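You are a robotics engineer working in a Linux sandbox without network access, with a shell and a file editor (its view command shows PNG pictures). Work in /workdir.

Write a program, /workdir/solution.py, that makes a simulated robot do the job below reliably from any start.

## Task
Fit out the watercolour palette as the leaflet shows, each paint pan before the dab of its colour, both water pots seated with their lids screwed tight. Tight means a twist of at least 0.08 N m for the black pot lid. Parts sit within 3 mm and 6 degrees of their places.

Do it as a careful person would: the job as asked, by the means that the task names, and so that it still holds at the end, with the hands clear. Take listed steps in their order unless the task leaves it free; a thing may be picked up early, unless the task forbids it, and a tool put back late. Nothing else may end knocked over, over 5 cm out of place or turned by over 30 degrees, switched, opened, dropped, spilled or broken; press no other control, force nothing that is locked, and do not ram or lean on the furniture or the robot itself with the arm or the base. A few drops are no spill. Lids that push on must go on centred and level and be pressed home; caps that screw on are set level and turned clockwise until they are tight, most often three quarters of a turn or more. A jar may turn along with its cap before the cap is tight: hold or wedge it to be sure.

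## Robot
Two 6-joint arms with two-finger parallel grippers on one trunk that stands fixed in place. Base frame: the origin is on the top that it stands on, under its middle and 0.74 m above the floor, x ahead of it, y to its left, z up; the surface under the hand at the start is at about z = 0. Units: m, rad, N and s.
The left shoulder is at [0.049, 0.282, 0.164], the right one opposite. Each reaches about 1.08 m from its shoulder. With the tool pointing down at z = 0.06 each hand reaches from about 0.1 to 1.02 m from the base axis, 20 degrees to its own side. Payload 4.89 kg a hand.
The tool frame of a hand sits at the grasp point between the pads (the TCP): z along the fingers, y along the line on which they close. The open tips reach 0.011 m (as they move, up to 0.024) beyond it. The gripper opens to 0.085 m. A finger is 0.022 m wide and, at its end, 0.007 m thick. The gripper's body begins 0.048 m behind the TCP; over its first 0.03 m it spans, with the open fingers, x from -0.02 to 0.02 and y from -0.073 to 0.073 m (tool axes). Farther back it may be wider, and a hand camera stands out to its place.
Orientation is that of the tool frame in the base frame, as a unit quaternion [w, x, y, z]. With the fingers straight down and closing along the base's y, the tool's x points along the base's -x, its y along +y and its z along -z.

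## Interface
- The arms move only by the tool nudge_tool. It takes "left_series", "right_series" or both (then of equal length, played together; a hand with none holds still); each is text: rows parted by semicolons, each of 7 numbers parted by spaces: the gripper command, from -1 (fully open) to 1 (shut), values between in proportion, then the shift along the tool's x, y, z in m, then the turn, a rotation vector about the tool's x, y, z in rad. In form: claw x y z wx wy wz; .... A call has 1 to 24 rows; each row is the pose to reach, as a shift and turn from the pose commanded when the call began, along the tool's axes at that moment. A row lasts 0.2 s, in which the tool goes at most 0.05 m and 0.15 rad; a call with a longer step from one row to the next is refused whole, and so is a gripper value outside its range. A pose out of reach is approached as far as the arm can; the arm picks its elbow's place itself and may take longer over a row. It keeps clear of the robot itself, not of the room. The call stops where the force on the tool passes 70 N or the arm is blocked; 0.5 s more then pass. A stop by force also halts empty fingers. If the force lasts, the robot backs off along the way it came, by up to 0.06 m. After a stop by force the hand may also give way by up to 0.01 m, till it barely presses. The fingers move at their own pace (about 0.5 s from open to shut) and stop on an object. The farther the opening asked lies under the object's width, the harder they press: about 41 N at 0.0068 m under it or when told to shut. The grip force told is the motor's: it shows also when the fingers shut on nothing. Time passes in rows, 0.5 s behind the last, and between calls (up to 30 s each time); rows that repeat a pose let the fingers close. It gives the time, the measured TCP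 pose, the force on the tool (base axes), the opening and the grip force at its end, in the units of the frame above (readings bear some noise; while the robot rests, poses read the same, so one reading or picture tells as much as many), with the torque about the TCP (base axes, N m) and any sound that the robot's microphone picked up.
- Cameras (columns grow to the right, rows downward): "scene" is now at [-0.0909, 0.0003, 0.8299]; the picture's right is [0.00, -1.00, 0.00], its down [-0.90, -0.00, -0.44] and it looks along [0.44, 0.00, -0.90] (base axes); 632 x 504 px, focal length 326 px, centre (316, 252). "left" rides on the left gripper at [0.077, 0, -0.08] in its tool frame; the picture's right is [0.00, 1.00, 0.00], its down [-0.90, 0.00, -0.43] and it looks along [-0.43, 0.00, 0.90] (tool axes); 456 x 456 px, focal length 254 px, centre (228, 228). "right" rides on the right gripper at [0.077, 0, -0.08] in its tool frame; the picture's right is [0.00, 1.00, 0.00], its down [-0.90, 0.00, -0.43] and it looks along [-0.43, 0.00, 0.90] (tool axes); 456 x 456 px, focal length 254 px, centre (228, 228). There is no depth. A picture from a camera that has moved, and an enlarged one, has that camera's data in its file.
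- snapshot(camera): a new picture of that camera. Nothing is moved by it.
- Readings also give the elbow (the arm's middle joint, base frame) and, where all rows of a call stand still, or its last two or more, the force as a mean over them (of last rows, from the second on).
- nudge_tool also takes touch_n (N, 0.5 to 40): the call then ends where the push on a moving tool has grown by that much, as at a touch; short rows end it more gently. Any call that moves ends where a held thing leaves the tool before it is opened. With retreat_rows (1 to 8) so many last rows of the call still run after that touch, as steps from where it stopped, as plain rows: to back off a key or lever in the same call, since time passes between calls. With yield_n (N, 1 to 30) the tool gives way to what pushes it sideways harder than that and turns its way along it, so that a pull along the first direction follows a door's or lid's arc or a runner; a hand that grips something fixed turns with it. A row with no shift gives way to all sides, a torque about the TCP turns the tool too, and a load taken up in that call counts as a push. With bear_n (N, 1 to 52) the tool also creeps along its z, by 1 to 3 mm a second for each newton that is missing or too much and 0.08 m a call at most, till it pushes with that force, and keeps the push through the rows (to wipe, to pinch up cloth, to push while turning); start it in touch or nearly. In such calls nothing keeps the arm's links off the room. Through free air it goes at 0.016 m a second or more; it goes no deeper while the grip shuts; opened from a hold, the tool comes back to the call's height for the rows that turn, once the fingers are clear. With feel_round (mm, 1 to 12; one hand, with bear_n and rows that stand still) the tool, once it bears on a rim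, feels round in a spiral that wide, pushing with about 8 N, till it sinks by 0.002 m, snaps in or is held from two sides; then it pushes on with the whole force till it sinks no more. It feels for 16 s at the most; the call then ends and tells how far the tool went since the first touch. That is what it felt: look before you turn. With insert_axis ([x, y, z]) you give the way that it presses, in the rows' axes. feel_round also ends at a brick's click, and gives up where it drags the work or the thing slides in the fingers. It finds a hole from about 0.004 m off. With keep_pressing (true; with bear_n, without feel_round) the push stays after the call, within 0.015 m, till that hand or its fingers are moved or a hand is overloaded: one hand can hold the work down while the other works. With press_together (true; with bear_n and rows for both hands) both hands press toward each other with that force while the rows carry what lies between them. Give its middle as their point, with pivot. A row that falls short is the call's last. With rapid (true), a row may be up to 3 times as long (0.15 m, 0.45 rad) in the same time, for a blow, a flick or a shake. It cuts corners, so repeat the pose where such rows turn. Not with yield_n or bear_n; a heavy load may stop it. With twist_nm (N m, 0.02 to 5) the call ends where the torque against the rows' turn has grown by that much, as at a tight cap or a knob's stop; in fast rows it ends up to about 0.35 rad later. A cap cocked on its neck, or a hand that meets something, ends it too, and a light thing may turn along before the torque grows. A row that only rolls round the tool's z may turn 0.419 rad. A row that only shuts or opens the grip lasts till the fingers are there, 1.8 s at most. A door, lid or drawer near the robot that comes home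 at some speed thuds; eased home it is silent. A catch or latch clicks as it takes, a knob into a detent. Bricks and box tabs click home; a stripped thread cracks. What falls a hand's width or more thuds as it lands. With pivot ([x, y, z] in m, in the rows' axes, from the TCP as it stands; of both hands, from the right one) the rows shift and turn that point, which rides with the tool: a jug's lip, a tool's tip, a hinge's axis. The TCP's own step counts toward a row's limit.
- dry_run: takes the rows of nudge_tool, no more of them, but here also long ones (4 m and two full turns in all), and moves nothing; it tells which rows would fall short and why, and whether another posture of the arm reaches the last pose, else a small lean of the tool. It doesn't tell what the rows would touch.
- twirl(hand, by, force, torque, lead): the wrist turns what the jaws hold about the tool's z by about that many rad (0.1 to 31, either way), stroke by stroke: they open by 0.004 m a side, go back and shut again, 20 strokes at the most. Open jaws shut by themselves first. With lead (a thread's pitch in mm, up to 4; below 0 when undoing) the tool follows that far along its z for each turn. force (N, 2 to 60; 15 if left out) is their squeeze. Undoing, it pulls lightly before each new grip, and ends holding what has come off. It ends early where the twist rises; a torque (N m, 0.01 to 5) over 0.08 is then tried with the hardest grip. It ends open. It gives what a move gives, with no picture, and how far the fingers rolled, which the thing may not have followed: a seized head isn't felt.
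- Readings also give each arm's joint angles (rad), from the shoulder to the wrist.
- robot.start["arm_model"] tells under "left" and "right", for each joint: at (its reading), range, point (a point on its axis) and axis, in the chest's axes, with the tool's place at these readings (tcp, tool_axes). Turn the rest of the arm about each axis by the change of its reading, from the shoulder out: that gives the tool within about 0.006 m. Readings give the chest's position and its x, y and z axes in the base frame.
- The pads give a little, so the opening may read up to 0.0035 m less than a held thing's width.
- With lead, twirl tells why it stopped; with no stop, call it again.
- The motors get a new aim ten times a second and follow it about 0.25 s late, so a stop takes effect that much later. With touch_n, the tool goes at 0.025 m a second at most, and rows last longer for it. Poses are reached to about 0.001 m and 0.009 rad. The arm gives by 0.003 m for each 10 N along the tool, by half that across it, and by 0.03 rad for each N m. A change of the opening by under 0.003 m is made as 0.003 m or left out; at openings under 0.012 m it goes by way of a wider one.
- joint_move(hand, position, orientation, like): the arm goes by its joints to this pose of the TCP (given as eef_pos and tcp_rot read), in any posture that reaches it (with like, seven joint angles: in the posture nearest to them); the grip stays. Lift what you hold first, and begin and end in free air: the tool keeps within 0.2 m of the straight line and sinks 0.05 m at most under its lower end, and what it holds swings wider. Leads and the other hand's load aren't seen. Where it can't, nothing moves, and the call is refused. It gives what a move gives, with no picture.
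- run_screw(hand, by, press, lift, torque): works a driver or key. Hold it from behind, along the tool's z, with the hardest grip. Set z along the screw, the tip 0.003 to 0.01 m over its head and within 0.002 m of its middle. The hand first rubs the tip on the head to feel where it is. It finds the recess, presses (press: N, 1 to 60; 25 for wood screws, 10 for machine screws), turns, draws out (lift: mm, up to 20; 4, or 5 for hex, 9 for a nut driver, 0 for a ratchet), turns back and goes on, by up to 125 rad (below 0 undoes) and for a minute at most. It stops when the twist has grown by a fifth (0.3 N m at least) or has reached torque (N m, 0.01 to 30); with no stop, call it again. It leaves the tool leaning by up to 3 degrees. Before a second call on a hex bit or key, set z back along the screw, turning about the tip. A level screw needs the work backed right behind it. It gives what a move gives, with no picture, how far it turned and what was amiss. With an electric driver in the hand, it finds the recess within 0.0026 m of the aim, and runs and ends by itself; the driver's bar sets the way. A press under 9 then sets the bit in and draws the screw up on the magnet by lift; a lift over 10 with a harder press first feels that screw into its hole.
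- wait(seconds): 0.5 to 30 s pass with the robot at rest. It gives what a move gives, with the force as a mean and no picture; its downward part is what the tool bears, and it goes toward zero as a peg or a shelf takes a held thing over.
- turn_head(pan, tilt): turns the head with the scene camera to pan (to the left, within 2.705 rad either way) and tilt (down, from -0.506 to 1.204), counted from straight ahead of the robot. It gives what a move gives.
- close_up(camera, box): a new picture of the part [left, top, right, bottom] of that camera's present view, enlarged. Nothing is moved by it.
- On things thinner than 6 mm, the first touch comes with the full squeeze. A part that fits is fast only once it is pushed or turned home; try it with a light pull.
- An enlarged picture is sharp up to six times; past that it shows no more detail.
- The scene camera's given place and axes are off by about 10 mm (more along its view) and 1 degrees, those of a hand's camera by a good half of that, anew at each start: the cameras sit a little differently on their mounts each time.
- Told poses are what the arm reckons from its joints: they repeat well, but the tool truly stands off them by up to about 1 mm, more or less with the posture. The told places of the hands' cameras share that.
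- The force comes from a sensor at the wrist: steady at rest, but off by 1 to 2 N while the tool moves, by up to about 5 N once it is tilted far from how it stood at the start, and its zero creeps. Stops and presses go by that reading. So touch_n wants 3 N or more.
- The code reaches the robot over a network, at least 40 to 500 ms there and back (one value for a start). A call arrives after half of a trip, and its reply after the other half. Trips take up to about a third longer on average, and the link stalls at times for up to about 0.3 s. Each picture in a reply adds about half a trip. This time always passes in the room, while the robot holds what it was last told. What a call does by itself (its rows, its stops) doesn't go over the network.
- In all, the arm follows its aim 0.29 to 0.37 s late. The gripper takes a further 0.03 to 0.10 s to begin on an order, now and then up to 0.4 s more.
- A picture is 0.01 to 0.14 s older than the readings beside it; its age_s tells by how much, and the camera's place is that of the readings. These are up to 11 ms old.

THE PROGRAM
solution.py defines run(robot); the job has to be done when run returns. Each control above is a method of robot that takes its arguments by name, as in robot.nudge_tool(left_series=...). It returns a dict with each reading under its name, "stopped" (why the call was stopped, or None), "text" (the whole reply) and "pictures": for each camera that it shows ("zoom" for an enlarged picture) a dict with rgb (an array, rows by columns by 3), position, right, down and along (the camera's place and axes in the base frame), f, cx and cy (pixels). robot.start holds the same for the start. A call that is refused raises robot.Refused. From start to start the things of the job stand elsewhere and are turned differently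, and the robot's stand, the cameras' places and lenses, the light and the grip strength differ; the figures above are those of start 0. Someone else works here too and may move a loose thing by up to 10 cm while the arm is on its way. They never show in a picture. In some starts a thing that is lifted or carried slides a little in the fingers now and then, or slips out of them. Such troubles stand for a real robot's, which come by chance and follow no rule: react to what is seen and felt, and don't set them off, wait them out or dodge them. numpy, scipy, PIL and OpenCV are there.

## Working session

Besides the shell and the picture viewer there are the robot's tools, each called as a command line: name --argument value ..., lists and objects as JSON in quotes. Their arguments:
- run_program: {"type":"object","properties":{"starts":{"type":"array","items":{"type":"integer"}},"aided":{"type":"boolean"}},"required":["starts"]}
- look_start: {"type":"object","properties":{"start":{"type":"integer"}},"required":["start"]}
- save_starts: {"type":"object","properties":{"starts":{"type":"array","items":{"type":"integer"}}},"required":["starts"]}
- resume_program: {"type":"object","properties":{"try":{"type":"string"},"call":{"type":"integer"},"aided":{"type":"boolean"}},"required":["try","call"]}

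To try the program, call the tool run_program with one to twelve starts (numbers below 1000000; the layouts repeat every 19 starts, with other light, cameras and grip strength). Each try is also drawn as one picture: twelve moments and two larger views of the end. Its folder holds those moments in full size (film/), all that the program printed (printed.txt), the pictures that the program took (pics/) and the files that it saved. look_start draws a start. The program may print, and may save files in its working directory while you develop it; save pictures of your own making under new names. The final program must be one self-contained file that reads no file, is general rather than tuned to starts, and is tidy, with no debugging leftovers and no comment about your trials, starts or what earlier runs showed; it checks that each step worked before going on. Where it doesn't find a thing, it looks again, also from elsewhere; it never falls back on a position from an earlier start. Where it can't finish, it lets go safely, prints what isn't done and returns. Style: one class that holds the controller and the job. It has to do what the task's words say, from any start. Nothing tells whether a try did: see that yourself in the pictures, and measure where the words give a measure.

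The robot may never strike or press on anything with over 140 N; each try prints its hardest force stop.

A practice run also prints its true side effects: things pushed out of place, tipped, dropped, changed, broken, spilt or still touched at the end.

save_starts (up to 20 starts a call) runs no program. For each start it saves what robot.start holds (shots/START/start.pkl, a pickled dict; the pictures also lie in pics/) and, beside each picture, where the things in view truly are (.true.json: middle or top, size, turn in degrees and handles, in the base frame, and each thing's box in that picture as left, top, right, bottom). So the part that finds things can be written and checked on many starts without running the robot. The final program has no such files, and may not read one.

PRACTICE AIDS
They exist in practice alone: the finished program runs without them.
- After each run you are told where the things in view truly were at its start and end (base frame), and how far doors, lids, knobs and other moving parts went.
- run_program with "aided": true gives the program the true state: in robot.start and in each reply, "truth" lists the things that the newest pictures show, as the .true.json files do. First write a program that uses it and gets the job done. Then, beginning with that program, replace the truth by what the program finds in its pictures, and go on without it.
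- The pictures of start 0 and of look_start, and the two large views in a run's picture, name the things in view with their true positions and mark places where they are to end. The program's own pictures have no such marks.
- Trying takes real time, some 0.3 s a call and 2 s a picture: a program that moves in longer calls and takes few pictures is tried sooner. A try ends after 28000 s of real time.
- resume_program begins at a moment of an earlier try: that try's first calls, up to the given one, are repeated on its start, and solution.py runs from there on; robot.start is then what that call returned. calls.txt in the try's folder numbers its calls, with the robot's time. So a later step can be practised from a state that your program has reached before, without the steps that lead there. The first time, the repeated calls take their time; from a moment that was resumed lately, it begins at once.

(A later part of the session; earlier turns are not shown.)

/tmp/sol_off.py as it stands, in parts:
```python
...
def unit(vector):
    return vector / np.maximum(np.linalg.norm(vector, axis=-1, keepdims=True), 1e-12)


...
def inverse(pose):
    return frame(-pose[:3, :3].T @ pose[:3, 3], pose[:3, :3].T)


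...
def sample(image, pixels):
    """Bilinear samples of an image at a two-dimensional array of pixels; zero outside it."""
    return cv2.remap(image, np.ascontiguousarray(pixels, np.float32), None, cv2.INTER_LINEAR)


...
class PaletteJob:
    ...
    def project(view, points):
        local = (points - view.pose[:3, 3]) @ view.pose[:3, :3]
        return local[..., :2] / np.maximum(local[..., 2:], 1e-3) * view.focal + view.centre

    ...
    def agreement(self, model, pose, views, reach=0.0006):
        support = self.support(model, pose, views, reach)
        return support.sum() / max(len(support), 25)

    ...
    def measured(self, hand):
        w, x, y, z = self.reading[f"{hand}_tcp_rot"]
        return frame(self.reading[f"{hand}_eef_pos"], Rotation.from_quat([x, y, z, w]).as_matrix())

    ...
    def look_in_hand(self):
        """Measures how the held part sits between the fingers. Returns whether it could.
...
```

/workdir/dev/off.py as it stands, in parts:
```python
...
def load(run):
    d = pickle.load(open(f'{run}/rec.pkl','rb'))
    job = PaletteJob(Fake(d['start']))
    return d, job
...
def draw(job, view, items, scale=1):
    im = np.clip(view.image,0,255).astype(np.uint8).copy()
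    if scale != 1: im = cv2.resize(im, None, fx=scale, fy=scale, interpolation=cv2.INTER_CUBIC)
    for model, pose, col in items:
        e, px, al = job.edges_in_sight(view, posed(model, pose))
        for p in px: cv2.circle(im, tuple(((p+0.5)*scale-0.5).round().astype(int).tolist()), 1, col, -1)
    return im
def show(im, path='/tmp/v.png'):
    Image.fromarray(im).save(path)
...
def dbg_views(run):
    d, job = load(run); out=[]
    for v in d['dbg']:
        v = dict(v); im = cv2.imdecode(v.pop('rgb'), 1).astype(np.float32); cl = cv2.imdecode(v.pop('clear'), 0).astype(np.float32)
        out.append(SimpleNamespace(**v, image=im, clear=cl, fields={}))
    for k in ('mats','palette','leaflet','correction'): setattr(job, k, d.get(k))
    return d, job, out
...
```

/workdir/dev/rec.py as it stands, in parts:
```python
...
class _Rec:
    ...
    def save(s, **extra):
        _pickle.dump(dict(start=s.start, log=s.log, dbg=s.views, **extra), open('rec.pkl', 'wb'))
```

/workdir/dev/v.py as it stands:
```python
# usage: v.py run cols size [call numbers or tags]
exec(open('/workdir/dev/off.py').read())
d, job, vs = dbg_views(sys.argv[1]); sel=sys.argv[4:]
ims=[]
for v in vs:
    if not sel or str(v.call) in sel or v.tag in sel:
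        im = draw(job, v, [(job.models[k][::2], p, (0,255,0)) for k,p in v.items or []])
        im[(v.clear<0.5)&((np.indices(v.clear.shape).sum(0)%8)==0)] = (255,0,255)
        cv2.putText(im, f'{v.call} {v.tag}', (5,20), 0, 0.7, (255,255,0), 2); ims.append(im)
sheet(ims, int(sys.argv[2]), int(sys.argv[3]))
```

View /tmp/v.png

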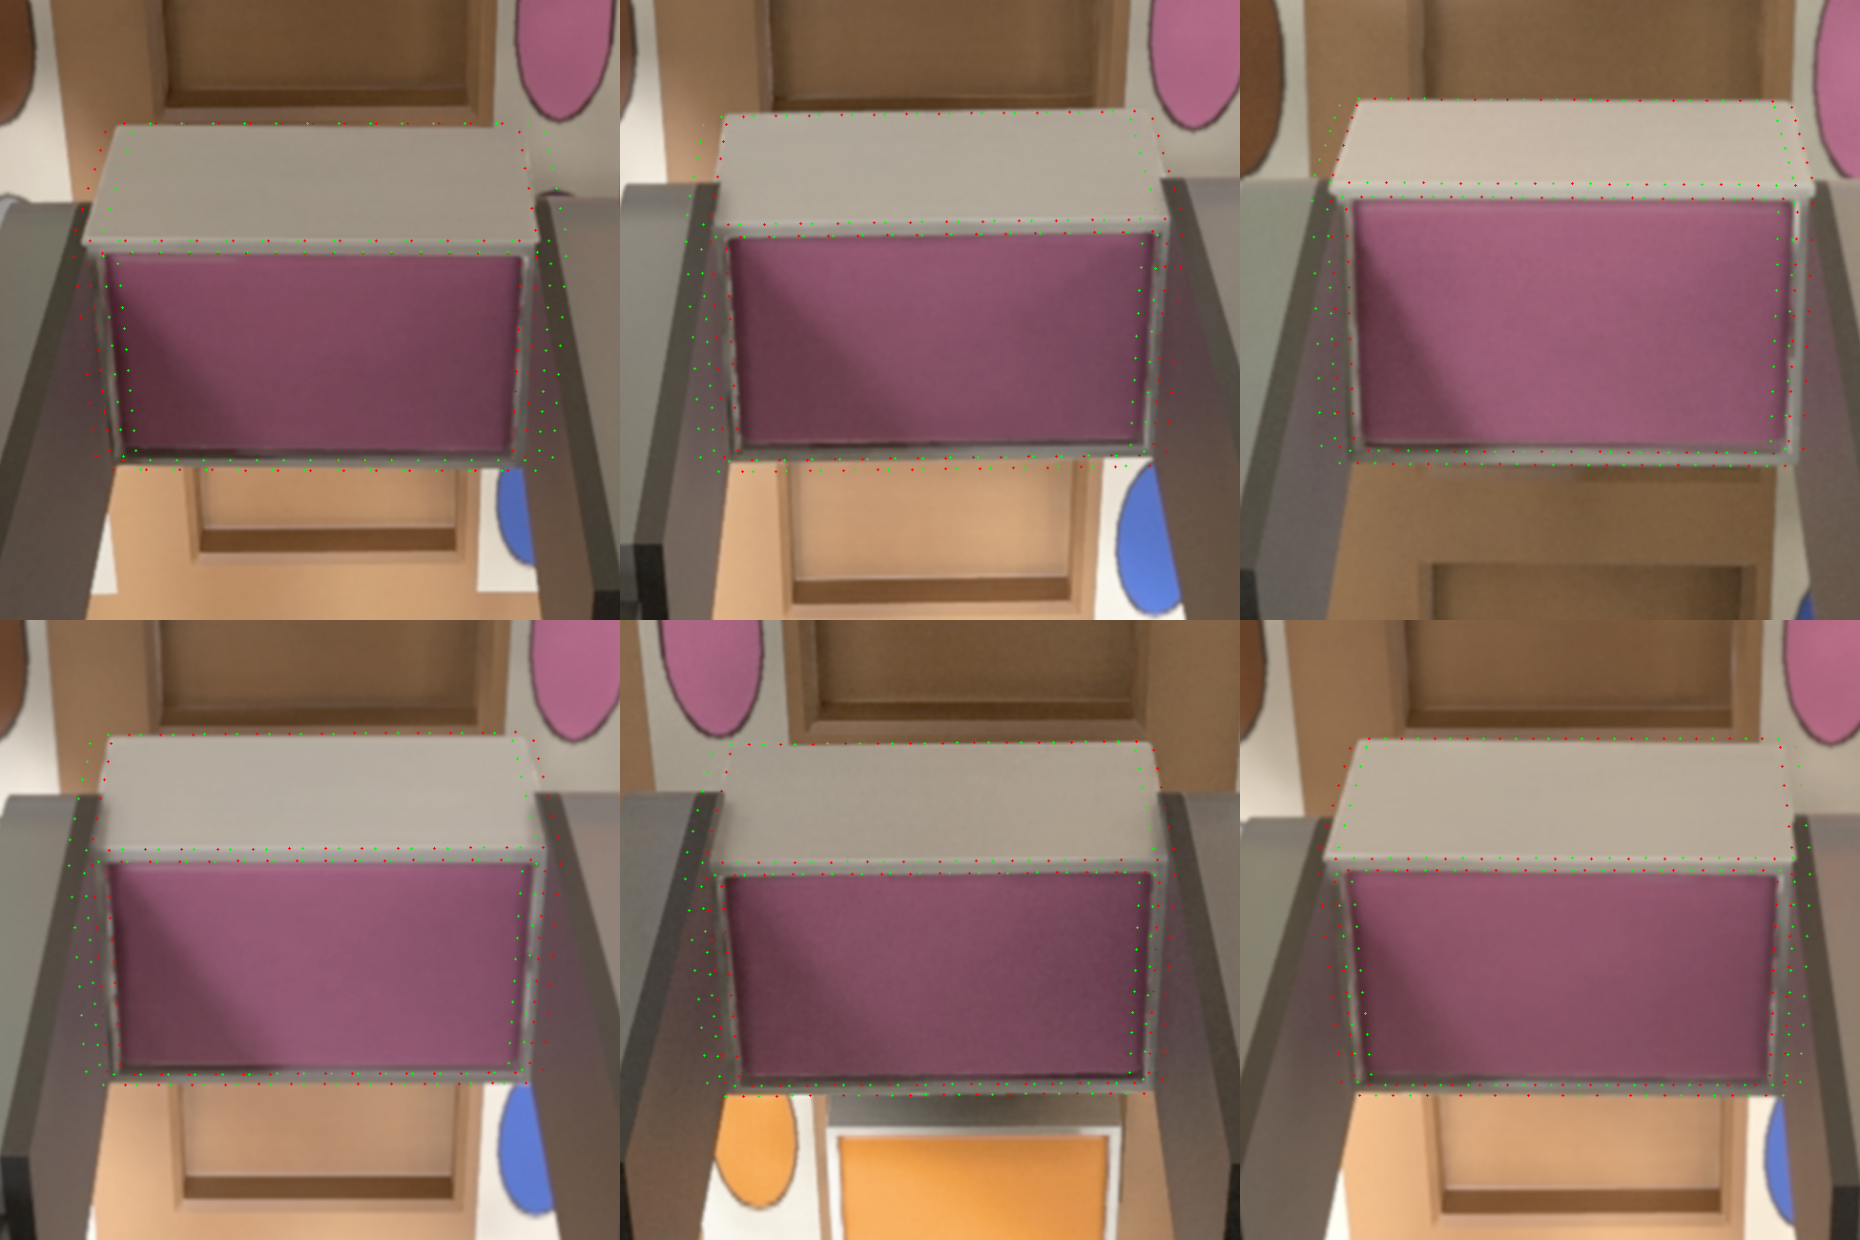

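```bash
cd /workdir; export OMP_NUM_THREADS=1 OPENBLAS_NUM_THREADS=1; cat > dev/hz3.py <<'EOF'
exec(open('/workdir/dev/off.py').read())
np.set_printoptions(precision=2)
for run in sys.argv[1:]:
    d,job=load(run); log=d['log']; vs=d['dbg']; out={'held':[],'again':[],'pick':[],'true':[]}
    for i,v in enumerate(vs):
        if v['tag'] in('held','again') and v['camera']=='left' and v['items'][0][0]=='pan':
            pose=v['items'][0][1]; tr=[t for t in log[v['call']-1][2].get('truth',[]) if 'pan' in t['name']]
            if not tr: continue
            t=min(tr,key=lambda t:np.linalg.norm(t['centre']-pose[:3,3])); e=(pose[:3,3]-t['centre'])@v['tool'][:3,:3]*1000
            if np.abs(e).max()>8: continue
            key=v['tag'] if v['tag']=='held' or vs[i-1]['tag']=='palette' and vs[i-2]['tag']=='held' else 'pick'
            out[key].append(e)
            if key=='held': out['true'].append((t['centre']-v['tool'][:3,3])@v['tool'][:3,:3]*1000)
    print(run[5:],' '.join(f"{k} {np.median(a,0)} sd {np.std(a,0)[1]:.2f}" for k,a in out.items() if a))
print(t)
EOF
python dev/hz3.py runs/025_* runs/019_start101 runs/018_start16 runs/016_start13 runs/019_start106
```

```text
025_start110 held [ 0.05 -0.93  0.67] sd 0.39 again [ 0.16 -0.7   0.78] sd 0.32 pick [ 0.54 -0.81  1.01] sd 0.58 true [-0.13 -0.3  22.2 ] sd 0.37
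025_start111 held [-0.79 -1.19  0.93] sd 0.38 again [-0.43 -1.41  0.9 ] sd 0.35 pick [ 0.91 -0.75  0.98] sd 0.72 true [ 0.78  1.01 22.41] sd 0.40
025_start112 held [-0.71 -0.21  0.77] sd 0.49 again [-0.79  0.01  0.85] sd 0.25 pick [-0.65 -0.21  0.91] sd 0.63 true [ 0.71 -0.17 23.24] sd 0.38
025_start113 held [0.27 0.23 0.55] sd 0.34 again [0.53 0.23 0.79] sd 0.38 pick [ 0.09 -0.09  0.93] sd 0.67 true [-0.27 -0.11 23.11] sd 0.36
025_start114 held [ 0.43 -0.54 -0.36] sd 0.43 again [-0.22  0.02  0.81] sd 0.30 pick [ 0.22 -0.09  0.63] sd 0.57 true [-0.49 -0.15 22.72] sd 0.29
025_start115 held [-1.69 -0.39  1.  ] sd 0.35 again [-1.37 -0.81  1.02] sd 0.22 pick [ 0.1  -0.15  1.2 ] sd 0.43 true [ 1.49  0.5  22.53] sd 0.34
025_start116 held [ 1.02 -0.38 -0.6 ] sd 0.67 again [ 0.66 -0.83  0.89] sd 0.25 pick [0.52 0.48 0.84] sd 0.58 true [-1.23  1.61 23.5 ] sd 0.80
025_start117 held [0.36 0.28 0.96] sd 0.36 again [0.45 0.11 0.75] sd 0.30 pick [0.29 0.28 0.85] sd 0.55 true [-0.41 -0.31 22.66] sd 0.35
025_start118 held [-0.96  0.57  0.32] sd 0.56 again [-0.85  1.07  0.94] sd 0.37 pick [-0.87  0.02  0.9 ] sd 0.87 true [ 0.51 -1.41 23.09] sd 0.62
025_start119 held [ 0.75  0.46 -0.03] sd 0.47 again [1.02 0.36 1.1 ] sd 0.37 pick [-0.59  0.41  0.94] sd 0.70 true [-1.03  0.36 22.44] sd 0.41
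019_start101 held [-0.43 -0.04  0.67] sd 0.67 again [ 0.36 -0.41  1.26] sd 0.32 pick [-0.01  0.95  1.04] sd 0.38 true [ 0.2   1.32 22.3 ] sd 0.64
018_start16 held [ 0.13 -0.52  0.38] sd 0.41 again [ 0.54 -1.08  1.04] sd 0.19 pick [0.83 0.26 1.04] sd 0.53 true [-0.14  1.51 22.83] sd 0.37
016_start13 held [-0.24 -1.4   1.34] sd 1.08 again [ 0.53 -1.49  0.94] sd 0.83 pick [ 1.11 -0.74  1.06] sd 1.03 true [ 0.24  1.29 22.68] sd 1.07
019_start106 held [-1.38  0.27  0.58] sd 0.45 again [-0.8   0.43  1.01] sd 0.39 pick [-0.66 -0.25  0.89] sd 0.48 true [ 1.21 -1.07 22.21] sd 0.42
{'name': 'black paint pan', 'centre': [0.268, -0.058, 0.023], 'size': [0.021, 0.032, 0.015], 'yaw': -87.0, 'tilt': 0, 'foot_top_z': [0.015, 0.03]}
```

```bash
cd /workdir; export OMP_NUM_THREADS=1 OPENBLAS_NUM_THREADS=1; python dev/v.py runs/025_start117 4 456 614 635 640 646; cp /tmp/v.png /tmp/v1.png; python dev/v.py runs/025_start111 4 456 583 588 593 614; python -c "
from PIL import Image; import numpy as np
a=np.vstack([np.array(Image.open(p)) for p in ('/tmp/v1.png','/tmp/v.png')]); Image.fromarray((255*(a/255)**0.7).astype('uint8')).save('/tmp/v.png')"
python - <<'EOF'
exec(open('/workdir/dev/off.py').read())
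np.set_printoptions(precision=1)
import glob
for run in sorted(glob.glob('runs/025_*')):
    d,job=load(run); log=d['log']
    for v in d['dbg']:
        if v['tag']=='held' and v['items'][0][0]=='brush':
            pose=v['items'][0][1]; tr=[t for t in log[v['call']-1][2].get('truth',[]) if 'brush' in t['name']]
            if not tr: print(run[5:],v['call'],'no truth'); continue
            t=min(tr,key=lambda t:np.linalg.norm(t['centre']-pose[:3,3])); print(run[5:],v['call'],(pose[:3,3]-t['centre'])@v['tool'][:3,:3]*1000,t['tilt'],np.degrees(np.arcsin(pose[2,0])).round(1))
EOF
```

```text
025_start110 672 no truth
025_start110 693 no truth
025_start111 583 no truth
025_start111 588 no truth
025_start111 593 no truth
025_start111 614 no truth
025_start111 635 no truth
025_start112 578 no truth
025_start112 599 no truth
025_start113 544 no truth
025_start113 565 no truth
025_start114 695 no truth
025_start114 716 no truth
025_start115 626 no truth
025_start115 647 no truth
025_start115 652 no truth
025_start116 570 no truth
025_start116 592 no truth
025_start117 614 no truth
025_start117 635 no truth
025_start117 640 no truth
025_start117 646 no truth
025_start117 655 no truth
025_start117 697 no truth
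025_start118 592 no truth
025_start118 613 no truth
025_start119 585 no truth
025_start119 606 no truth
```

View /tmp/v.png

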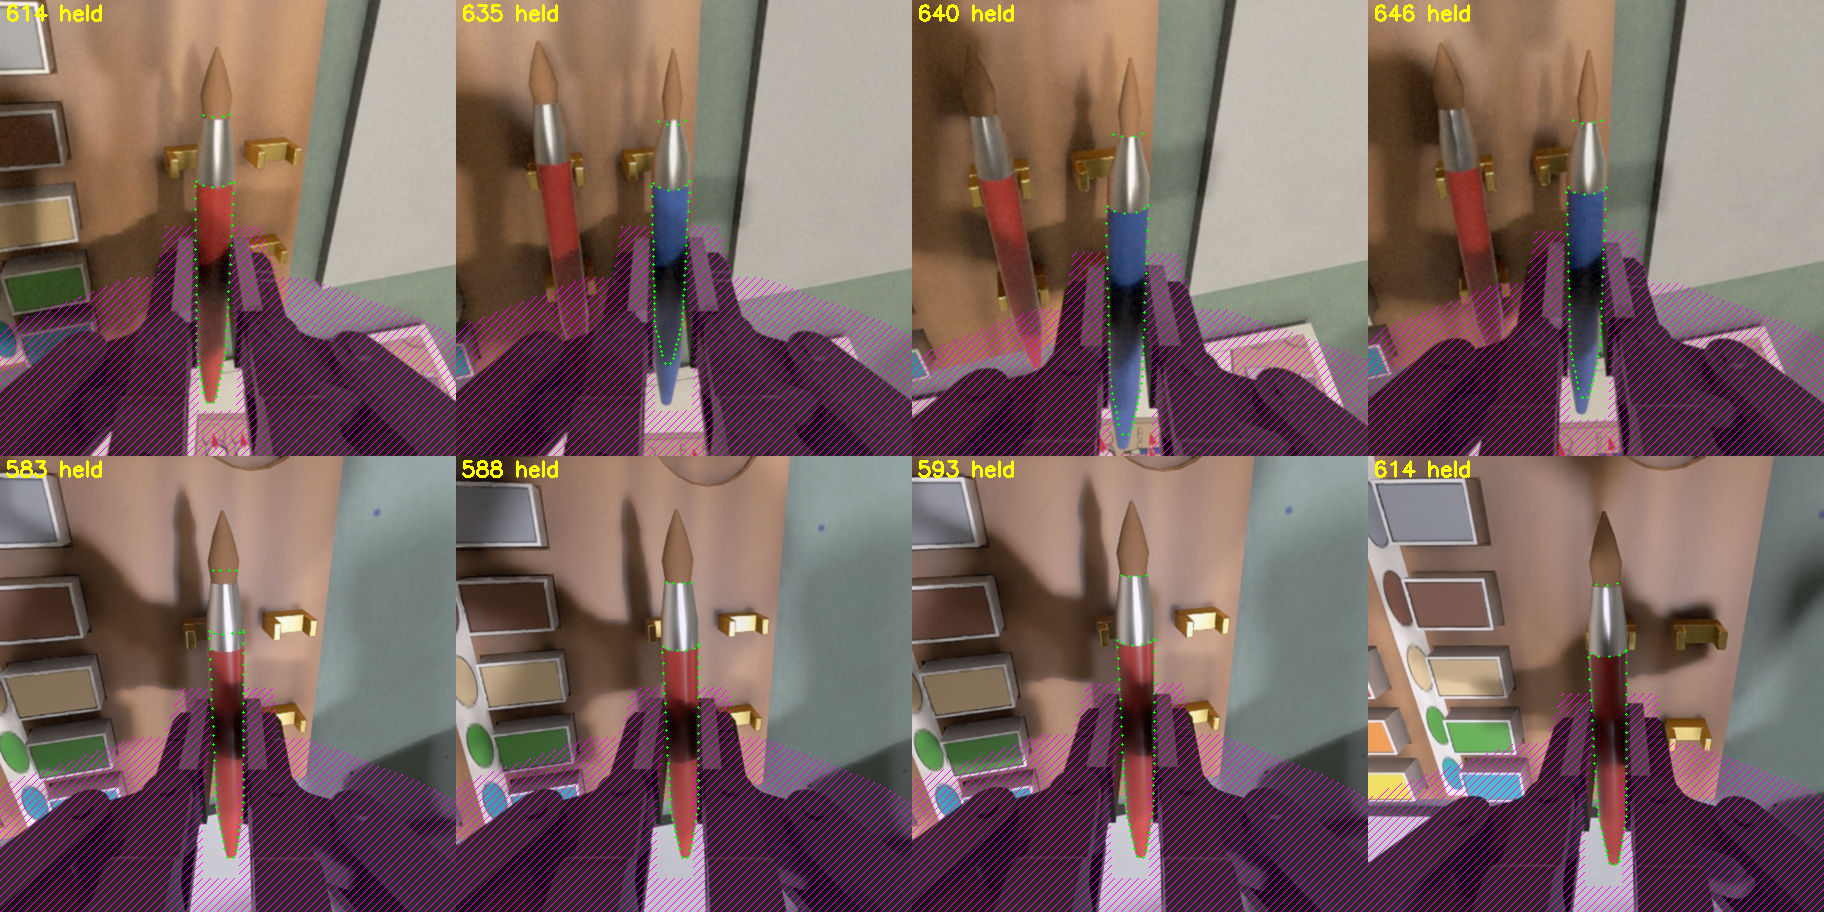

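```bash
cd /workdir; export OMP_NUM_THREADS=1 OPENBLAS_NUM_THREADS=1; cat > dev/b0.py <<'EOF'
# collect first held-brush views after a pick
exec(open('/workdir/dev/off.py').read())
cases=[]
for run in sys.argv[1:]:
    d,job=load(run); log=d['log']; vs=d['dbg']
    for i,v in enumerate(vs[:-2]):
        if v['tag']=='held' and v['items'][0][0]=='brush' and vs[i-1]['tag']=='again':
            hand=v['camera']; held=inverse(v['tool'])@v['items'][0][1]
            b=vs[i-1]; pc=[c for c in log[b['call']:v['call']] if f'{hand}_gripper_width' in c[2]]
            w=[r[f'{hand}_gripper_width'] for _,_,r in pc]; k=next((j for j in range(1,len(w)) if w[j]<w[0]-0.004),None)
            if k is None: continue
            job.reading=pc[k][2]; exp=inverse(job.measured(hand))@b['items'][0][1]; exp[1,3]=0
            cases.append(dict(run=run,call=v['call'],hand=hand,view={q:v[q] for q in v if q!='clear'},held=held,exp=exp))
pickle.dump(cases,open('/tmp/b0.pkl','wb')); print(len(cases))
EOF
python dev/b0.py runs/016_* runs/017_* runs/018_* runs/019_* runs/025_*; cat > dev/b1.py <<'EOF'
exec(open('/workdir/dev/off.py').read())
np.set_printoptions(precision=1)
cases=pickle.load(open('/tmp/b0.pkl','rb')); d,job=load('runs/025_start118')
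def mk(c):
    v=dict(c['view']); im=cv2.imdecode(v.pop('rgb'),1).astype(np.float32); return SimpleNamespace(**v,image=im,fields={},clear=np.ones(im.shape[:2],np.float32))
def diff(a,b): return np.r_[(a-b)[:3,3]*1000,np.degrees(np.arcsin(a[2,0])-np.arcsin(b[2,0]))]
def run_case(c):
    view=mk(c); job.close_view=lambda *a: view; job.aim[c['hand']]=view.tool
    job.load=SimpleNamespace(hand=c['hand'],part=SimpleNamespace(kind='brush'),grip=inverse(c['exp']),width=0.012)
    ok=job.look_in_hand(); return view,inverse(job.load.grip),ok
if __name__=='__main__':
    res=[]; ims=[]
    for c in cases:
        view,p,ok=run_case(c); e=diff(p,c['exp']); res.append(e)
        if abs(e[2])>3 or abs(e[3])>3 or abs(e[0])>1 or not ok:
            print(c['run'][5:],c['call'],ok,e,diff(c['held'],c['exp']),round(job.agreement(job.models['brush'],view.tool@p,[view],0.0004),2))
            view.image=255*(view.image/255)**0.7
            im=draw(job,view,[(job.models['brush'],view.tool@c['exp'],(255,255,0)),(job.models['brush'],view.tool@p,(0,255,0))])
            im[(view.clear<0.5)&((np.indices(view.clear.shape).sum(0)%8)==0)] = (255,0,255); ims.append(im)
    res=np.array(res); print('median',np.median(res,0),'mad',np.median(np.abs(res-np.median(res,0)),0)*1.48,'sd',res.std(0))
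    ims=[im[:,128:328] for im in ims[:18]]
    while len(ims)%9: ims.append(ims[0]*0)
    show(np.vstack([np.hstack(ims[i:i+9]) for i in range(0,len(ims),9)]))
EOF
time python dev/b1.py
```

```text
83
016_start13 667 True [-0.  -0.4  0.5 -3.6] [ 0.2 -0.4  0.8 -4.5] 0.86
017_start6 592 True [-5.8 -0.   9.4  6.3] [-5.9  0.   9.5  6.4] 0.83
018_start0 601 True [-1.3 -0.8  0.6  1.2] [-0.6 -0.7 -0.6  0.6] 0.86
018_start0 623 True [-1.  -0.9 -0.   0.1] [  0.4  -0.5   7.6 -14.3] 0.84
018_start10 583 True [-8.2 -0.2  9.2  6.9] [ 0.3 -0.5 -1.7 -0.9] 0.82
018_start12 707 True [-0.  -0.3  8.2  1.4] [-0.2 -0.3  8.4  1.4] 0.65
018_start12 734 True [ 0.  -0.3 10.7  5.8] [-0.2  0.1  0.4 -0.4] 0.64
018_start12 755 True [-0.  -0.1 -0.2 -4.2] [-0.3 -0.4 -0.6 -2.4] 0.57
019_start102 590 True [-0.   0.4  1.9 -3.8] [-0.6  0.4  2.5 -4.1] 0.73
019_start103 663 True [-0.   0.2  2.5 -5.3] [ 0.1  0.1  2.2 -5.2] 0.77
025_start110 693 True [ 0.  -0.4  9.2  6.4] [-0.7  0.4  0.5 -0.5] 0.86
025_start112 599 True [ 0.   0.   2.  -4.1] [ 0.   0.1  1.7 -3.6] 0.82
025_start117 635 True [-0.   0.2  6.  -9.6] [ 0.5  0.1  5.3 -9.8] 0.7
median [-0.  0.  0. -0.] mad [0.  0.5 0.9 0.8] sd [1.1 0.4 2.5 2.2]
real	0m11.215s
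user	0m10.610s
sys	0m0.240s
```

View /tmp/v.png

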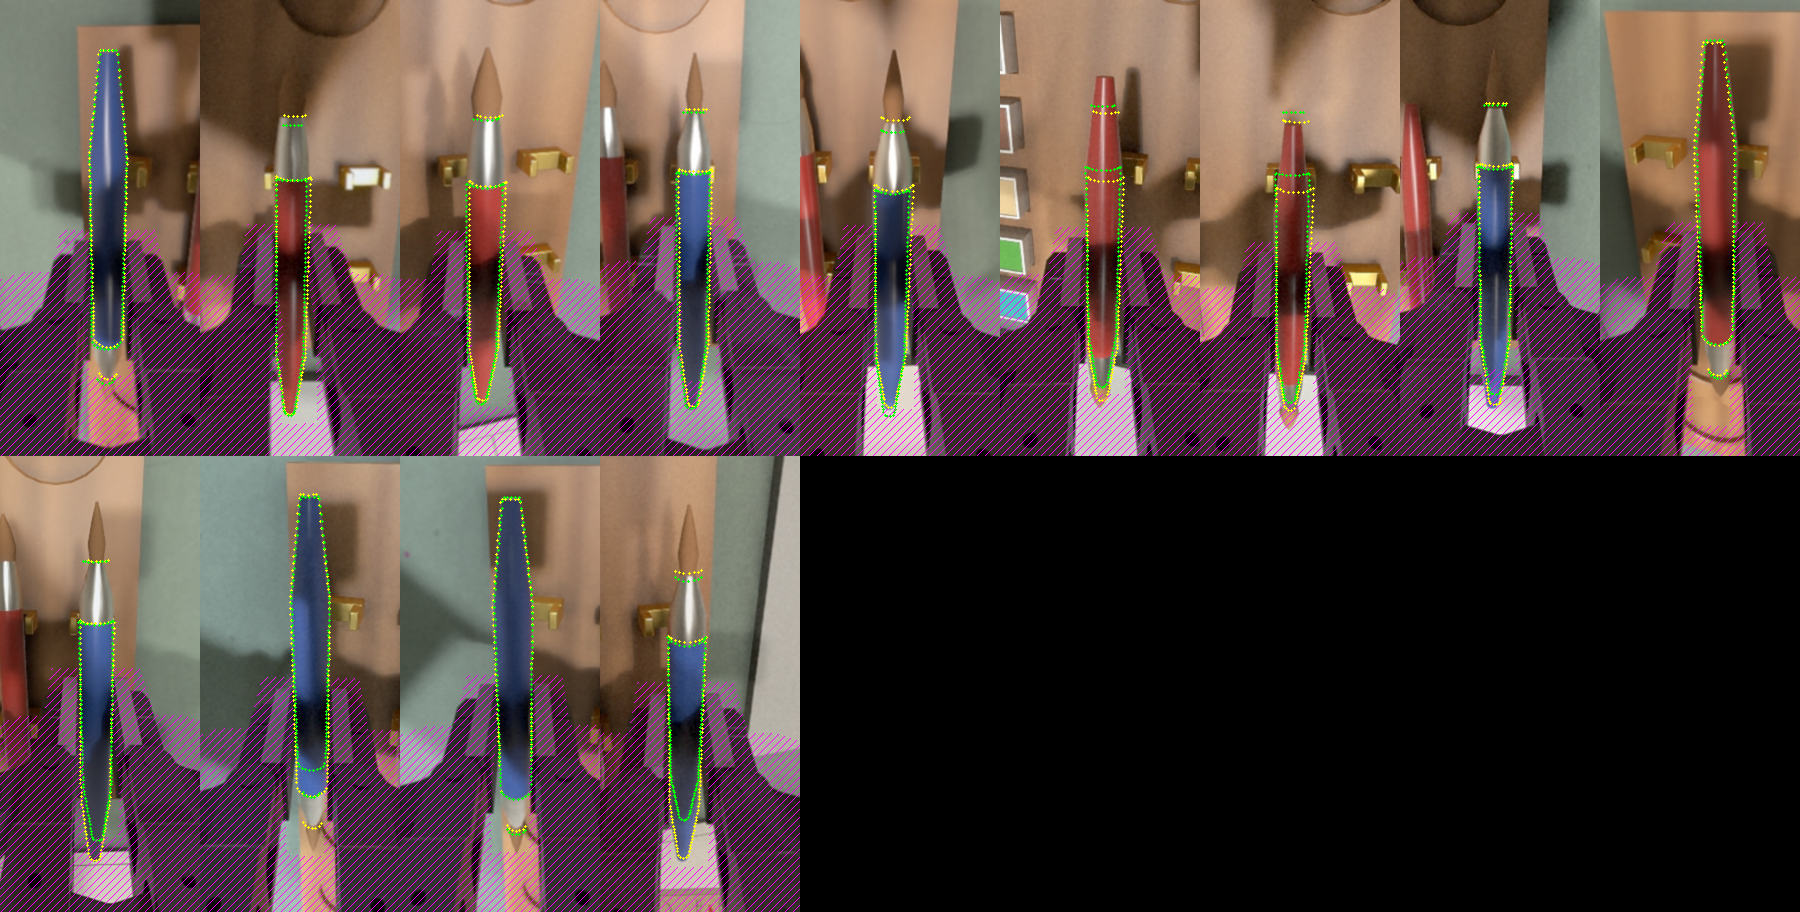

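```bash
cd /workdir; export OMP_NUM_THREADS=1 OPENBLAS_NUM_THREADS=1; grep -A24 "PLAN red brush try 1" runs/018_start12/log.txt | cut -c1-170; grep STOCK runs/018_start12/log.txt | cut -c1-250; cat > dev/b2.py <<'EOF'
# rectified pictures of resting brushes, to measure their outline
exec(open('/workdir/dev/off.py').read())
ims=[]
for run in ('runs/025_start111','runs/025_start113','runs/025_start116'):
    d,job,vs=dbg_views(run)
    for i,v in enumerate(vs):
        if v.tag=='again' and v.items[0][0]=='brush' and vs[i+1].tag=='held':
            pose=v.items[0][1]; ray=unit(v.pose[:3,3]-pose[:3,3]); side=unit(np.cross(ray,pose[:3,0]))
            xs=np.arange(-0.080,0.080,0.0001); ys=np.arange(-0.009,0.009,0.0001)
            P=pose[:3,3]+xs[None,:,None]*pose[:3,0]+ys[:,None,None]*side
            im=sample(v.image,job.project(v,P)); im=(255*(np.clip(im,0,255)/255)**0.7).astype(np.uint8)
            for x in range(0,1600,50): im[:6 if x%100 else 14,x]=(0,255,0)
            for y in range(10,180,20): im[y,::25]=(0,255,0)
            ims.append(im)
show(np.vstack(ims))
EOF
python dev/b2.py
```

```text
 1012 #694 PLAN red brush try 1 brush@[ 238 -310   23] tilt 0 right cost 0.12 w 0.012 lean 14/14 
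 1018 #698   again ag 0.88 d[ 0.04 -1.    0.12] r[-0.2  0.   0.3]
 1034 #707   held ag [0.56 0.63 0.57 0.59 0.64 0.66] d[-0.01 -0.32  9.04] r[ 0.  -1.7 -0.4]
 1034 #708   palette ag [0.83 0.83] n 199 d[ 0.1  -0.01  0.  ] r[ 0.  0. -0.]
 1034 #708 PLAN red brush try 2 brush@[ 238 -311   23] tilt 0 right cost 0.07 w 0.012 lean 14/14 
 1038 #712   held ag [0.63 0.58 0.63 0.64 0.64 0.58] d[-0.   -0.07  0.27] r[-0.  -0.3  0.1]
 1038 #713   palette ag [0.83 0.83] n 232 d[-0.23 -0.12  0.  ] r[ 0.  0. -0.]
 1043 #716   press d[-0.6   0.13 -2.17] r[-0.  -0.1  0.1] F [ 0.2 -0.1  1.2] calls 3
 1049 #721   again ag 0.89 d[  0.38 -11.31   0.06] r[ 0.2  0.  -1.3]
 1049 #722   palette ag [0.83 0.83] n 247 d[-0.11 -0.12  0.  ] r[ 0.  0. -0.]
 1049 #722 PLAN red brush try 3 brush@[264  41  34] tilt 0 right cost 0.86 w 0.012 lean 0/0 
 1053 #726   again ag 0.88 d[0.64 0.07 0.17] r[ 0.3 -0.   1. ]
 1062 #734   held ag [0.61 0.63 0.61 0.65 0.65 0.67] d[-0.    0.05  0.3 ] r[-0.   0.5 -0.7]
 1062 #735   palette ag [0.91 0.91] n 149 d[0.21 0.28 0.  ] r[0.  0.  0.1]
 1068 #738   press d[-0.37 -0.12 -0.04] r[0.1 0.2 0.3] F [-0.5  0.2  0.1] calls 3
 1072 #742   again ag 0.89 d[ 0.8  -0.35  0.18] r[ 0.4  0.  -0.5]
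 1072 #743   palette ag [0.92 0.92] n 196 d[0.03 0.   0.  ] r[ 0.  0. -0.]
 1072 #743 PLAN blue brush try 1 brush@[ 288 -335   23] tilt 1 right cost 0.08 w 0.012 lean 11/10 
 1078 #747   again ag 0.98 d[ 0.49 -0.23 -0.12] r[-0.1  0.  -0.1]
 1088 #755   held ag [0.6  0.57 0.56 0.71 0.59 0.58] d[-0.01 -0.36 -0.14] r[ 0.1  2.3 -0.3]
 1088 #756   palette ag [0.83 0.83] n 127 d[ 0.05 -0.56  0.  ] r[0.  0.  0.1]
 1094 #759   press d[-0.75 -0.39  1.4 ] r[0.1 0.  0.1] F [-0.7  0.8  0.7] calls 3
 1098 #763   again ag 0.98 d[ 0.53  0.07 -0.18] r[-0.5 -0.   0.1]
 1098 #764   palette ag [0.79 0.79] n 158 d[-0.13  0.17  0.  ] r[ 0.   0.  -0.1]
 1098 #764 PLAN mixing dish 1 try 1 dish@[ 340 -446   18] tilt 0 right cost 0.65 w 0.05 lean 0/0 
   73 #62 STOCK [ 0.35 -0.33  0.01] r0.22 views 3 cpu 50 gone [] new 8 ['pot@[ 190 -204   24] tilt 15 ag 0.90 ev 0.34'] missing {'pan': 12}
  120 #85 STOCK [0.35 0.3  0.01] r0.22 views 3 cpu 7 gone [] new 12 ['pan@[206 437  13] tilt 24 ag 0.96 ev 0.43', 'pan@[418 431  13] tilt 22 ag 0.96 ev 0.40', 'pan@[272 439  12] tilt 20 ag 0.94 ev 0.41', 'pan@[238 165  15] tilt 28 ag 0.96 ev 0.43'] m
  550 #403 STOCK [0.21 0.44 0.01] r0.13 views 3 cpu 4 gone ['pan@[206 437  13] tilt 24'] new 1 ['pan@[187 435  10] tilt 90 ag 0.94 ev 0.19'] missing {}
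 1180 #833 STOCK [ 0.32 -0.02  0.01] r0.18 views 3 cpu 1 gone [] new 0 [] missing {}
```

View /tmp/v.png

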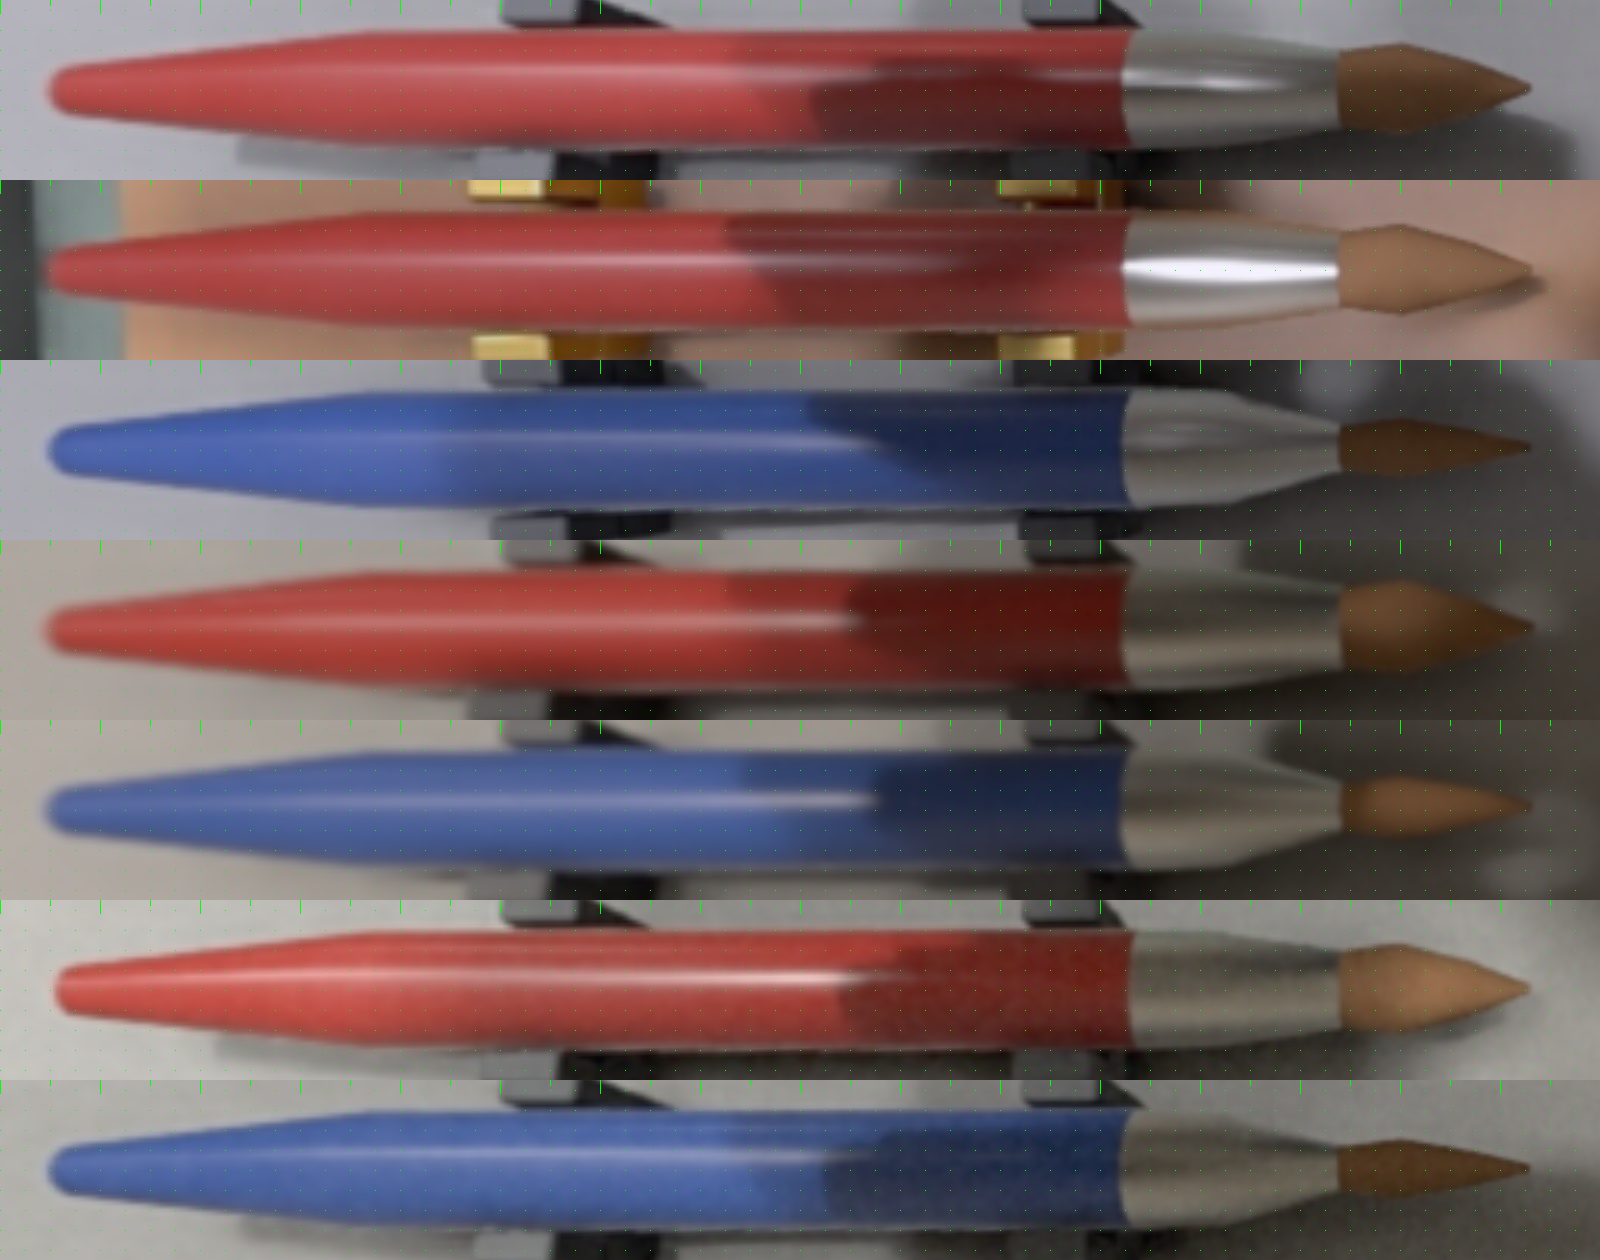

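```bash
cd /workdir; export OMP_NUM_THREADS=1 OPENBLAS_NUM_THREADS=1; python dev/v.py runs/018_start12 3 600 62 698 742 763 826 833; grep -n "0.038, -0.02" /tmp/src_019/*.py; ls -la --time-style=full-iso /tmp/src_019/40_detect.py runs/018_start12/log.txt runs/019_start100/log.txt; ls runs/018_start12
```

```text
/tmp/src_019/40_detect.py:124:            poses += [poses[0] @ frame(way * X, turn(np.pi * Z)) for way in (-0.038, -0.02, -0.008)]
-rw-r--r-- 1 agent agent 10611 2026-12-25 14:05:57.442526283 +0000 /tmp/src_019/40_detect.py
-rw-r--r-- 1 agent agent 17863 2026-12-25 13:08:36.617131920 +0000 runs/018_start12/log.txt
-rw-r--r-- 1 agent agent 14316 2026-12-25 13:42:23.173228802 +0000 runs/019_start100/log.txt
calls.txt
film
film.png
log.txt
pics
printed.txt
rec.pkl
solution.py
```

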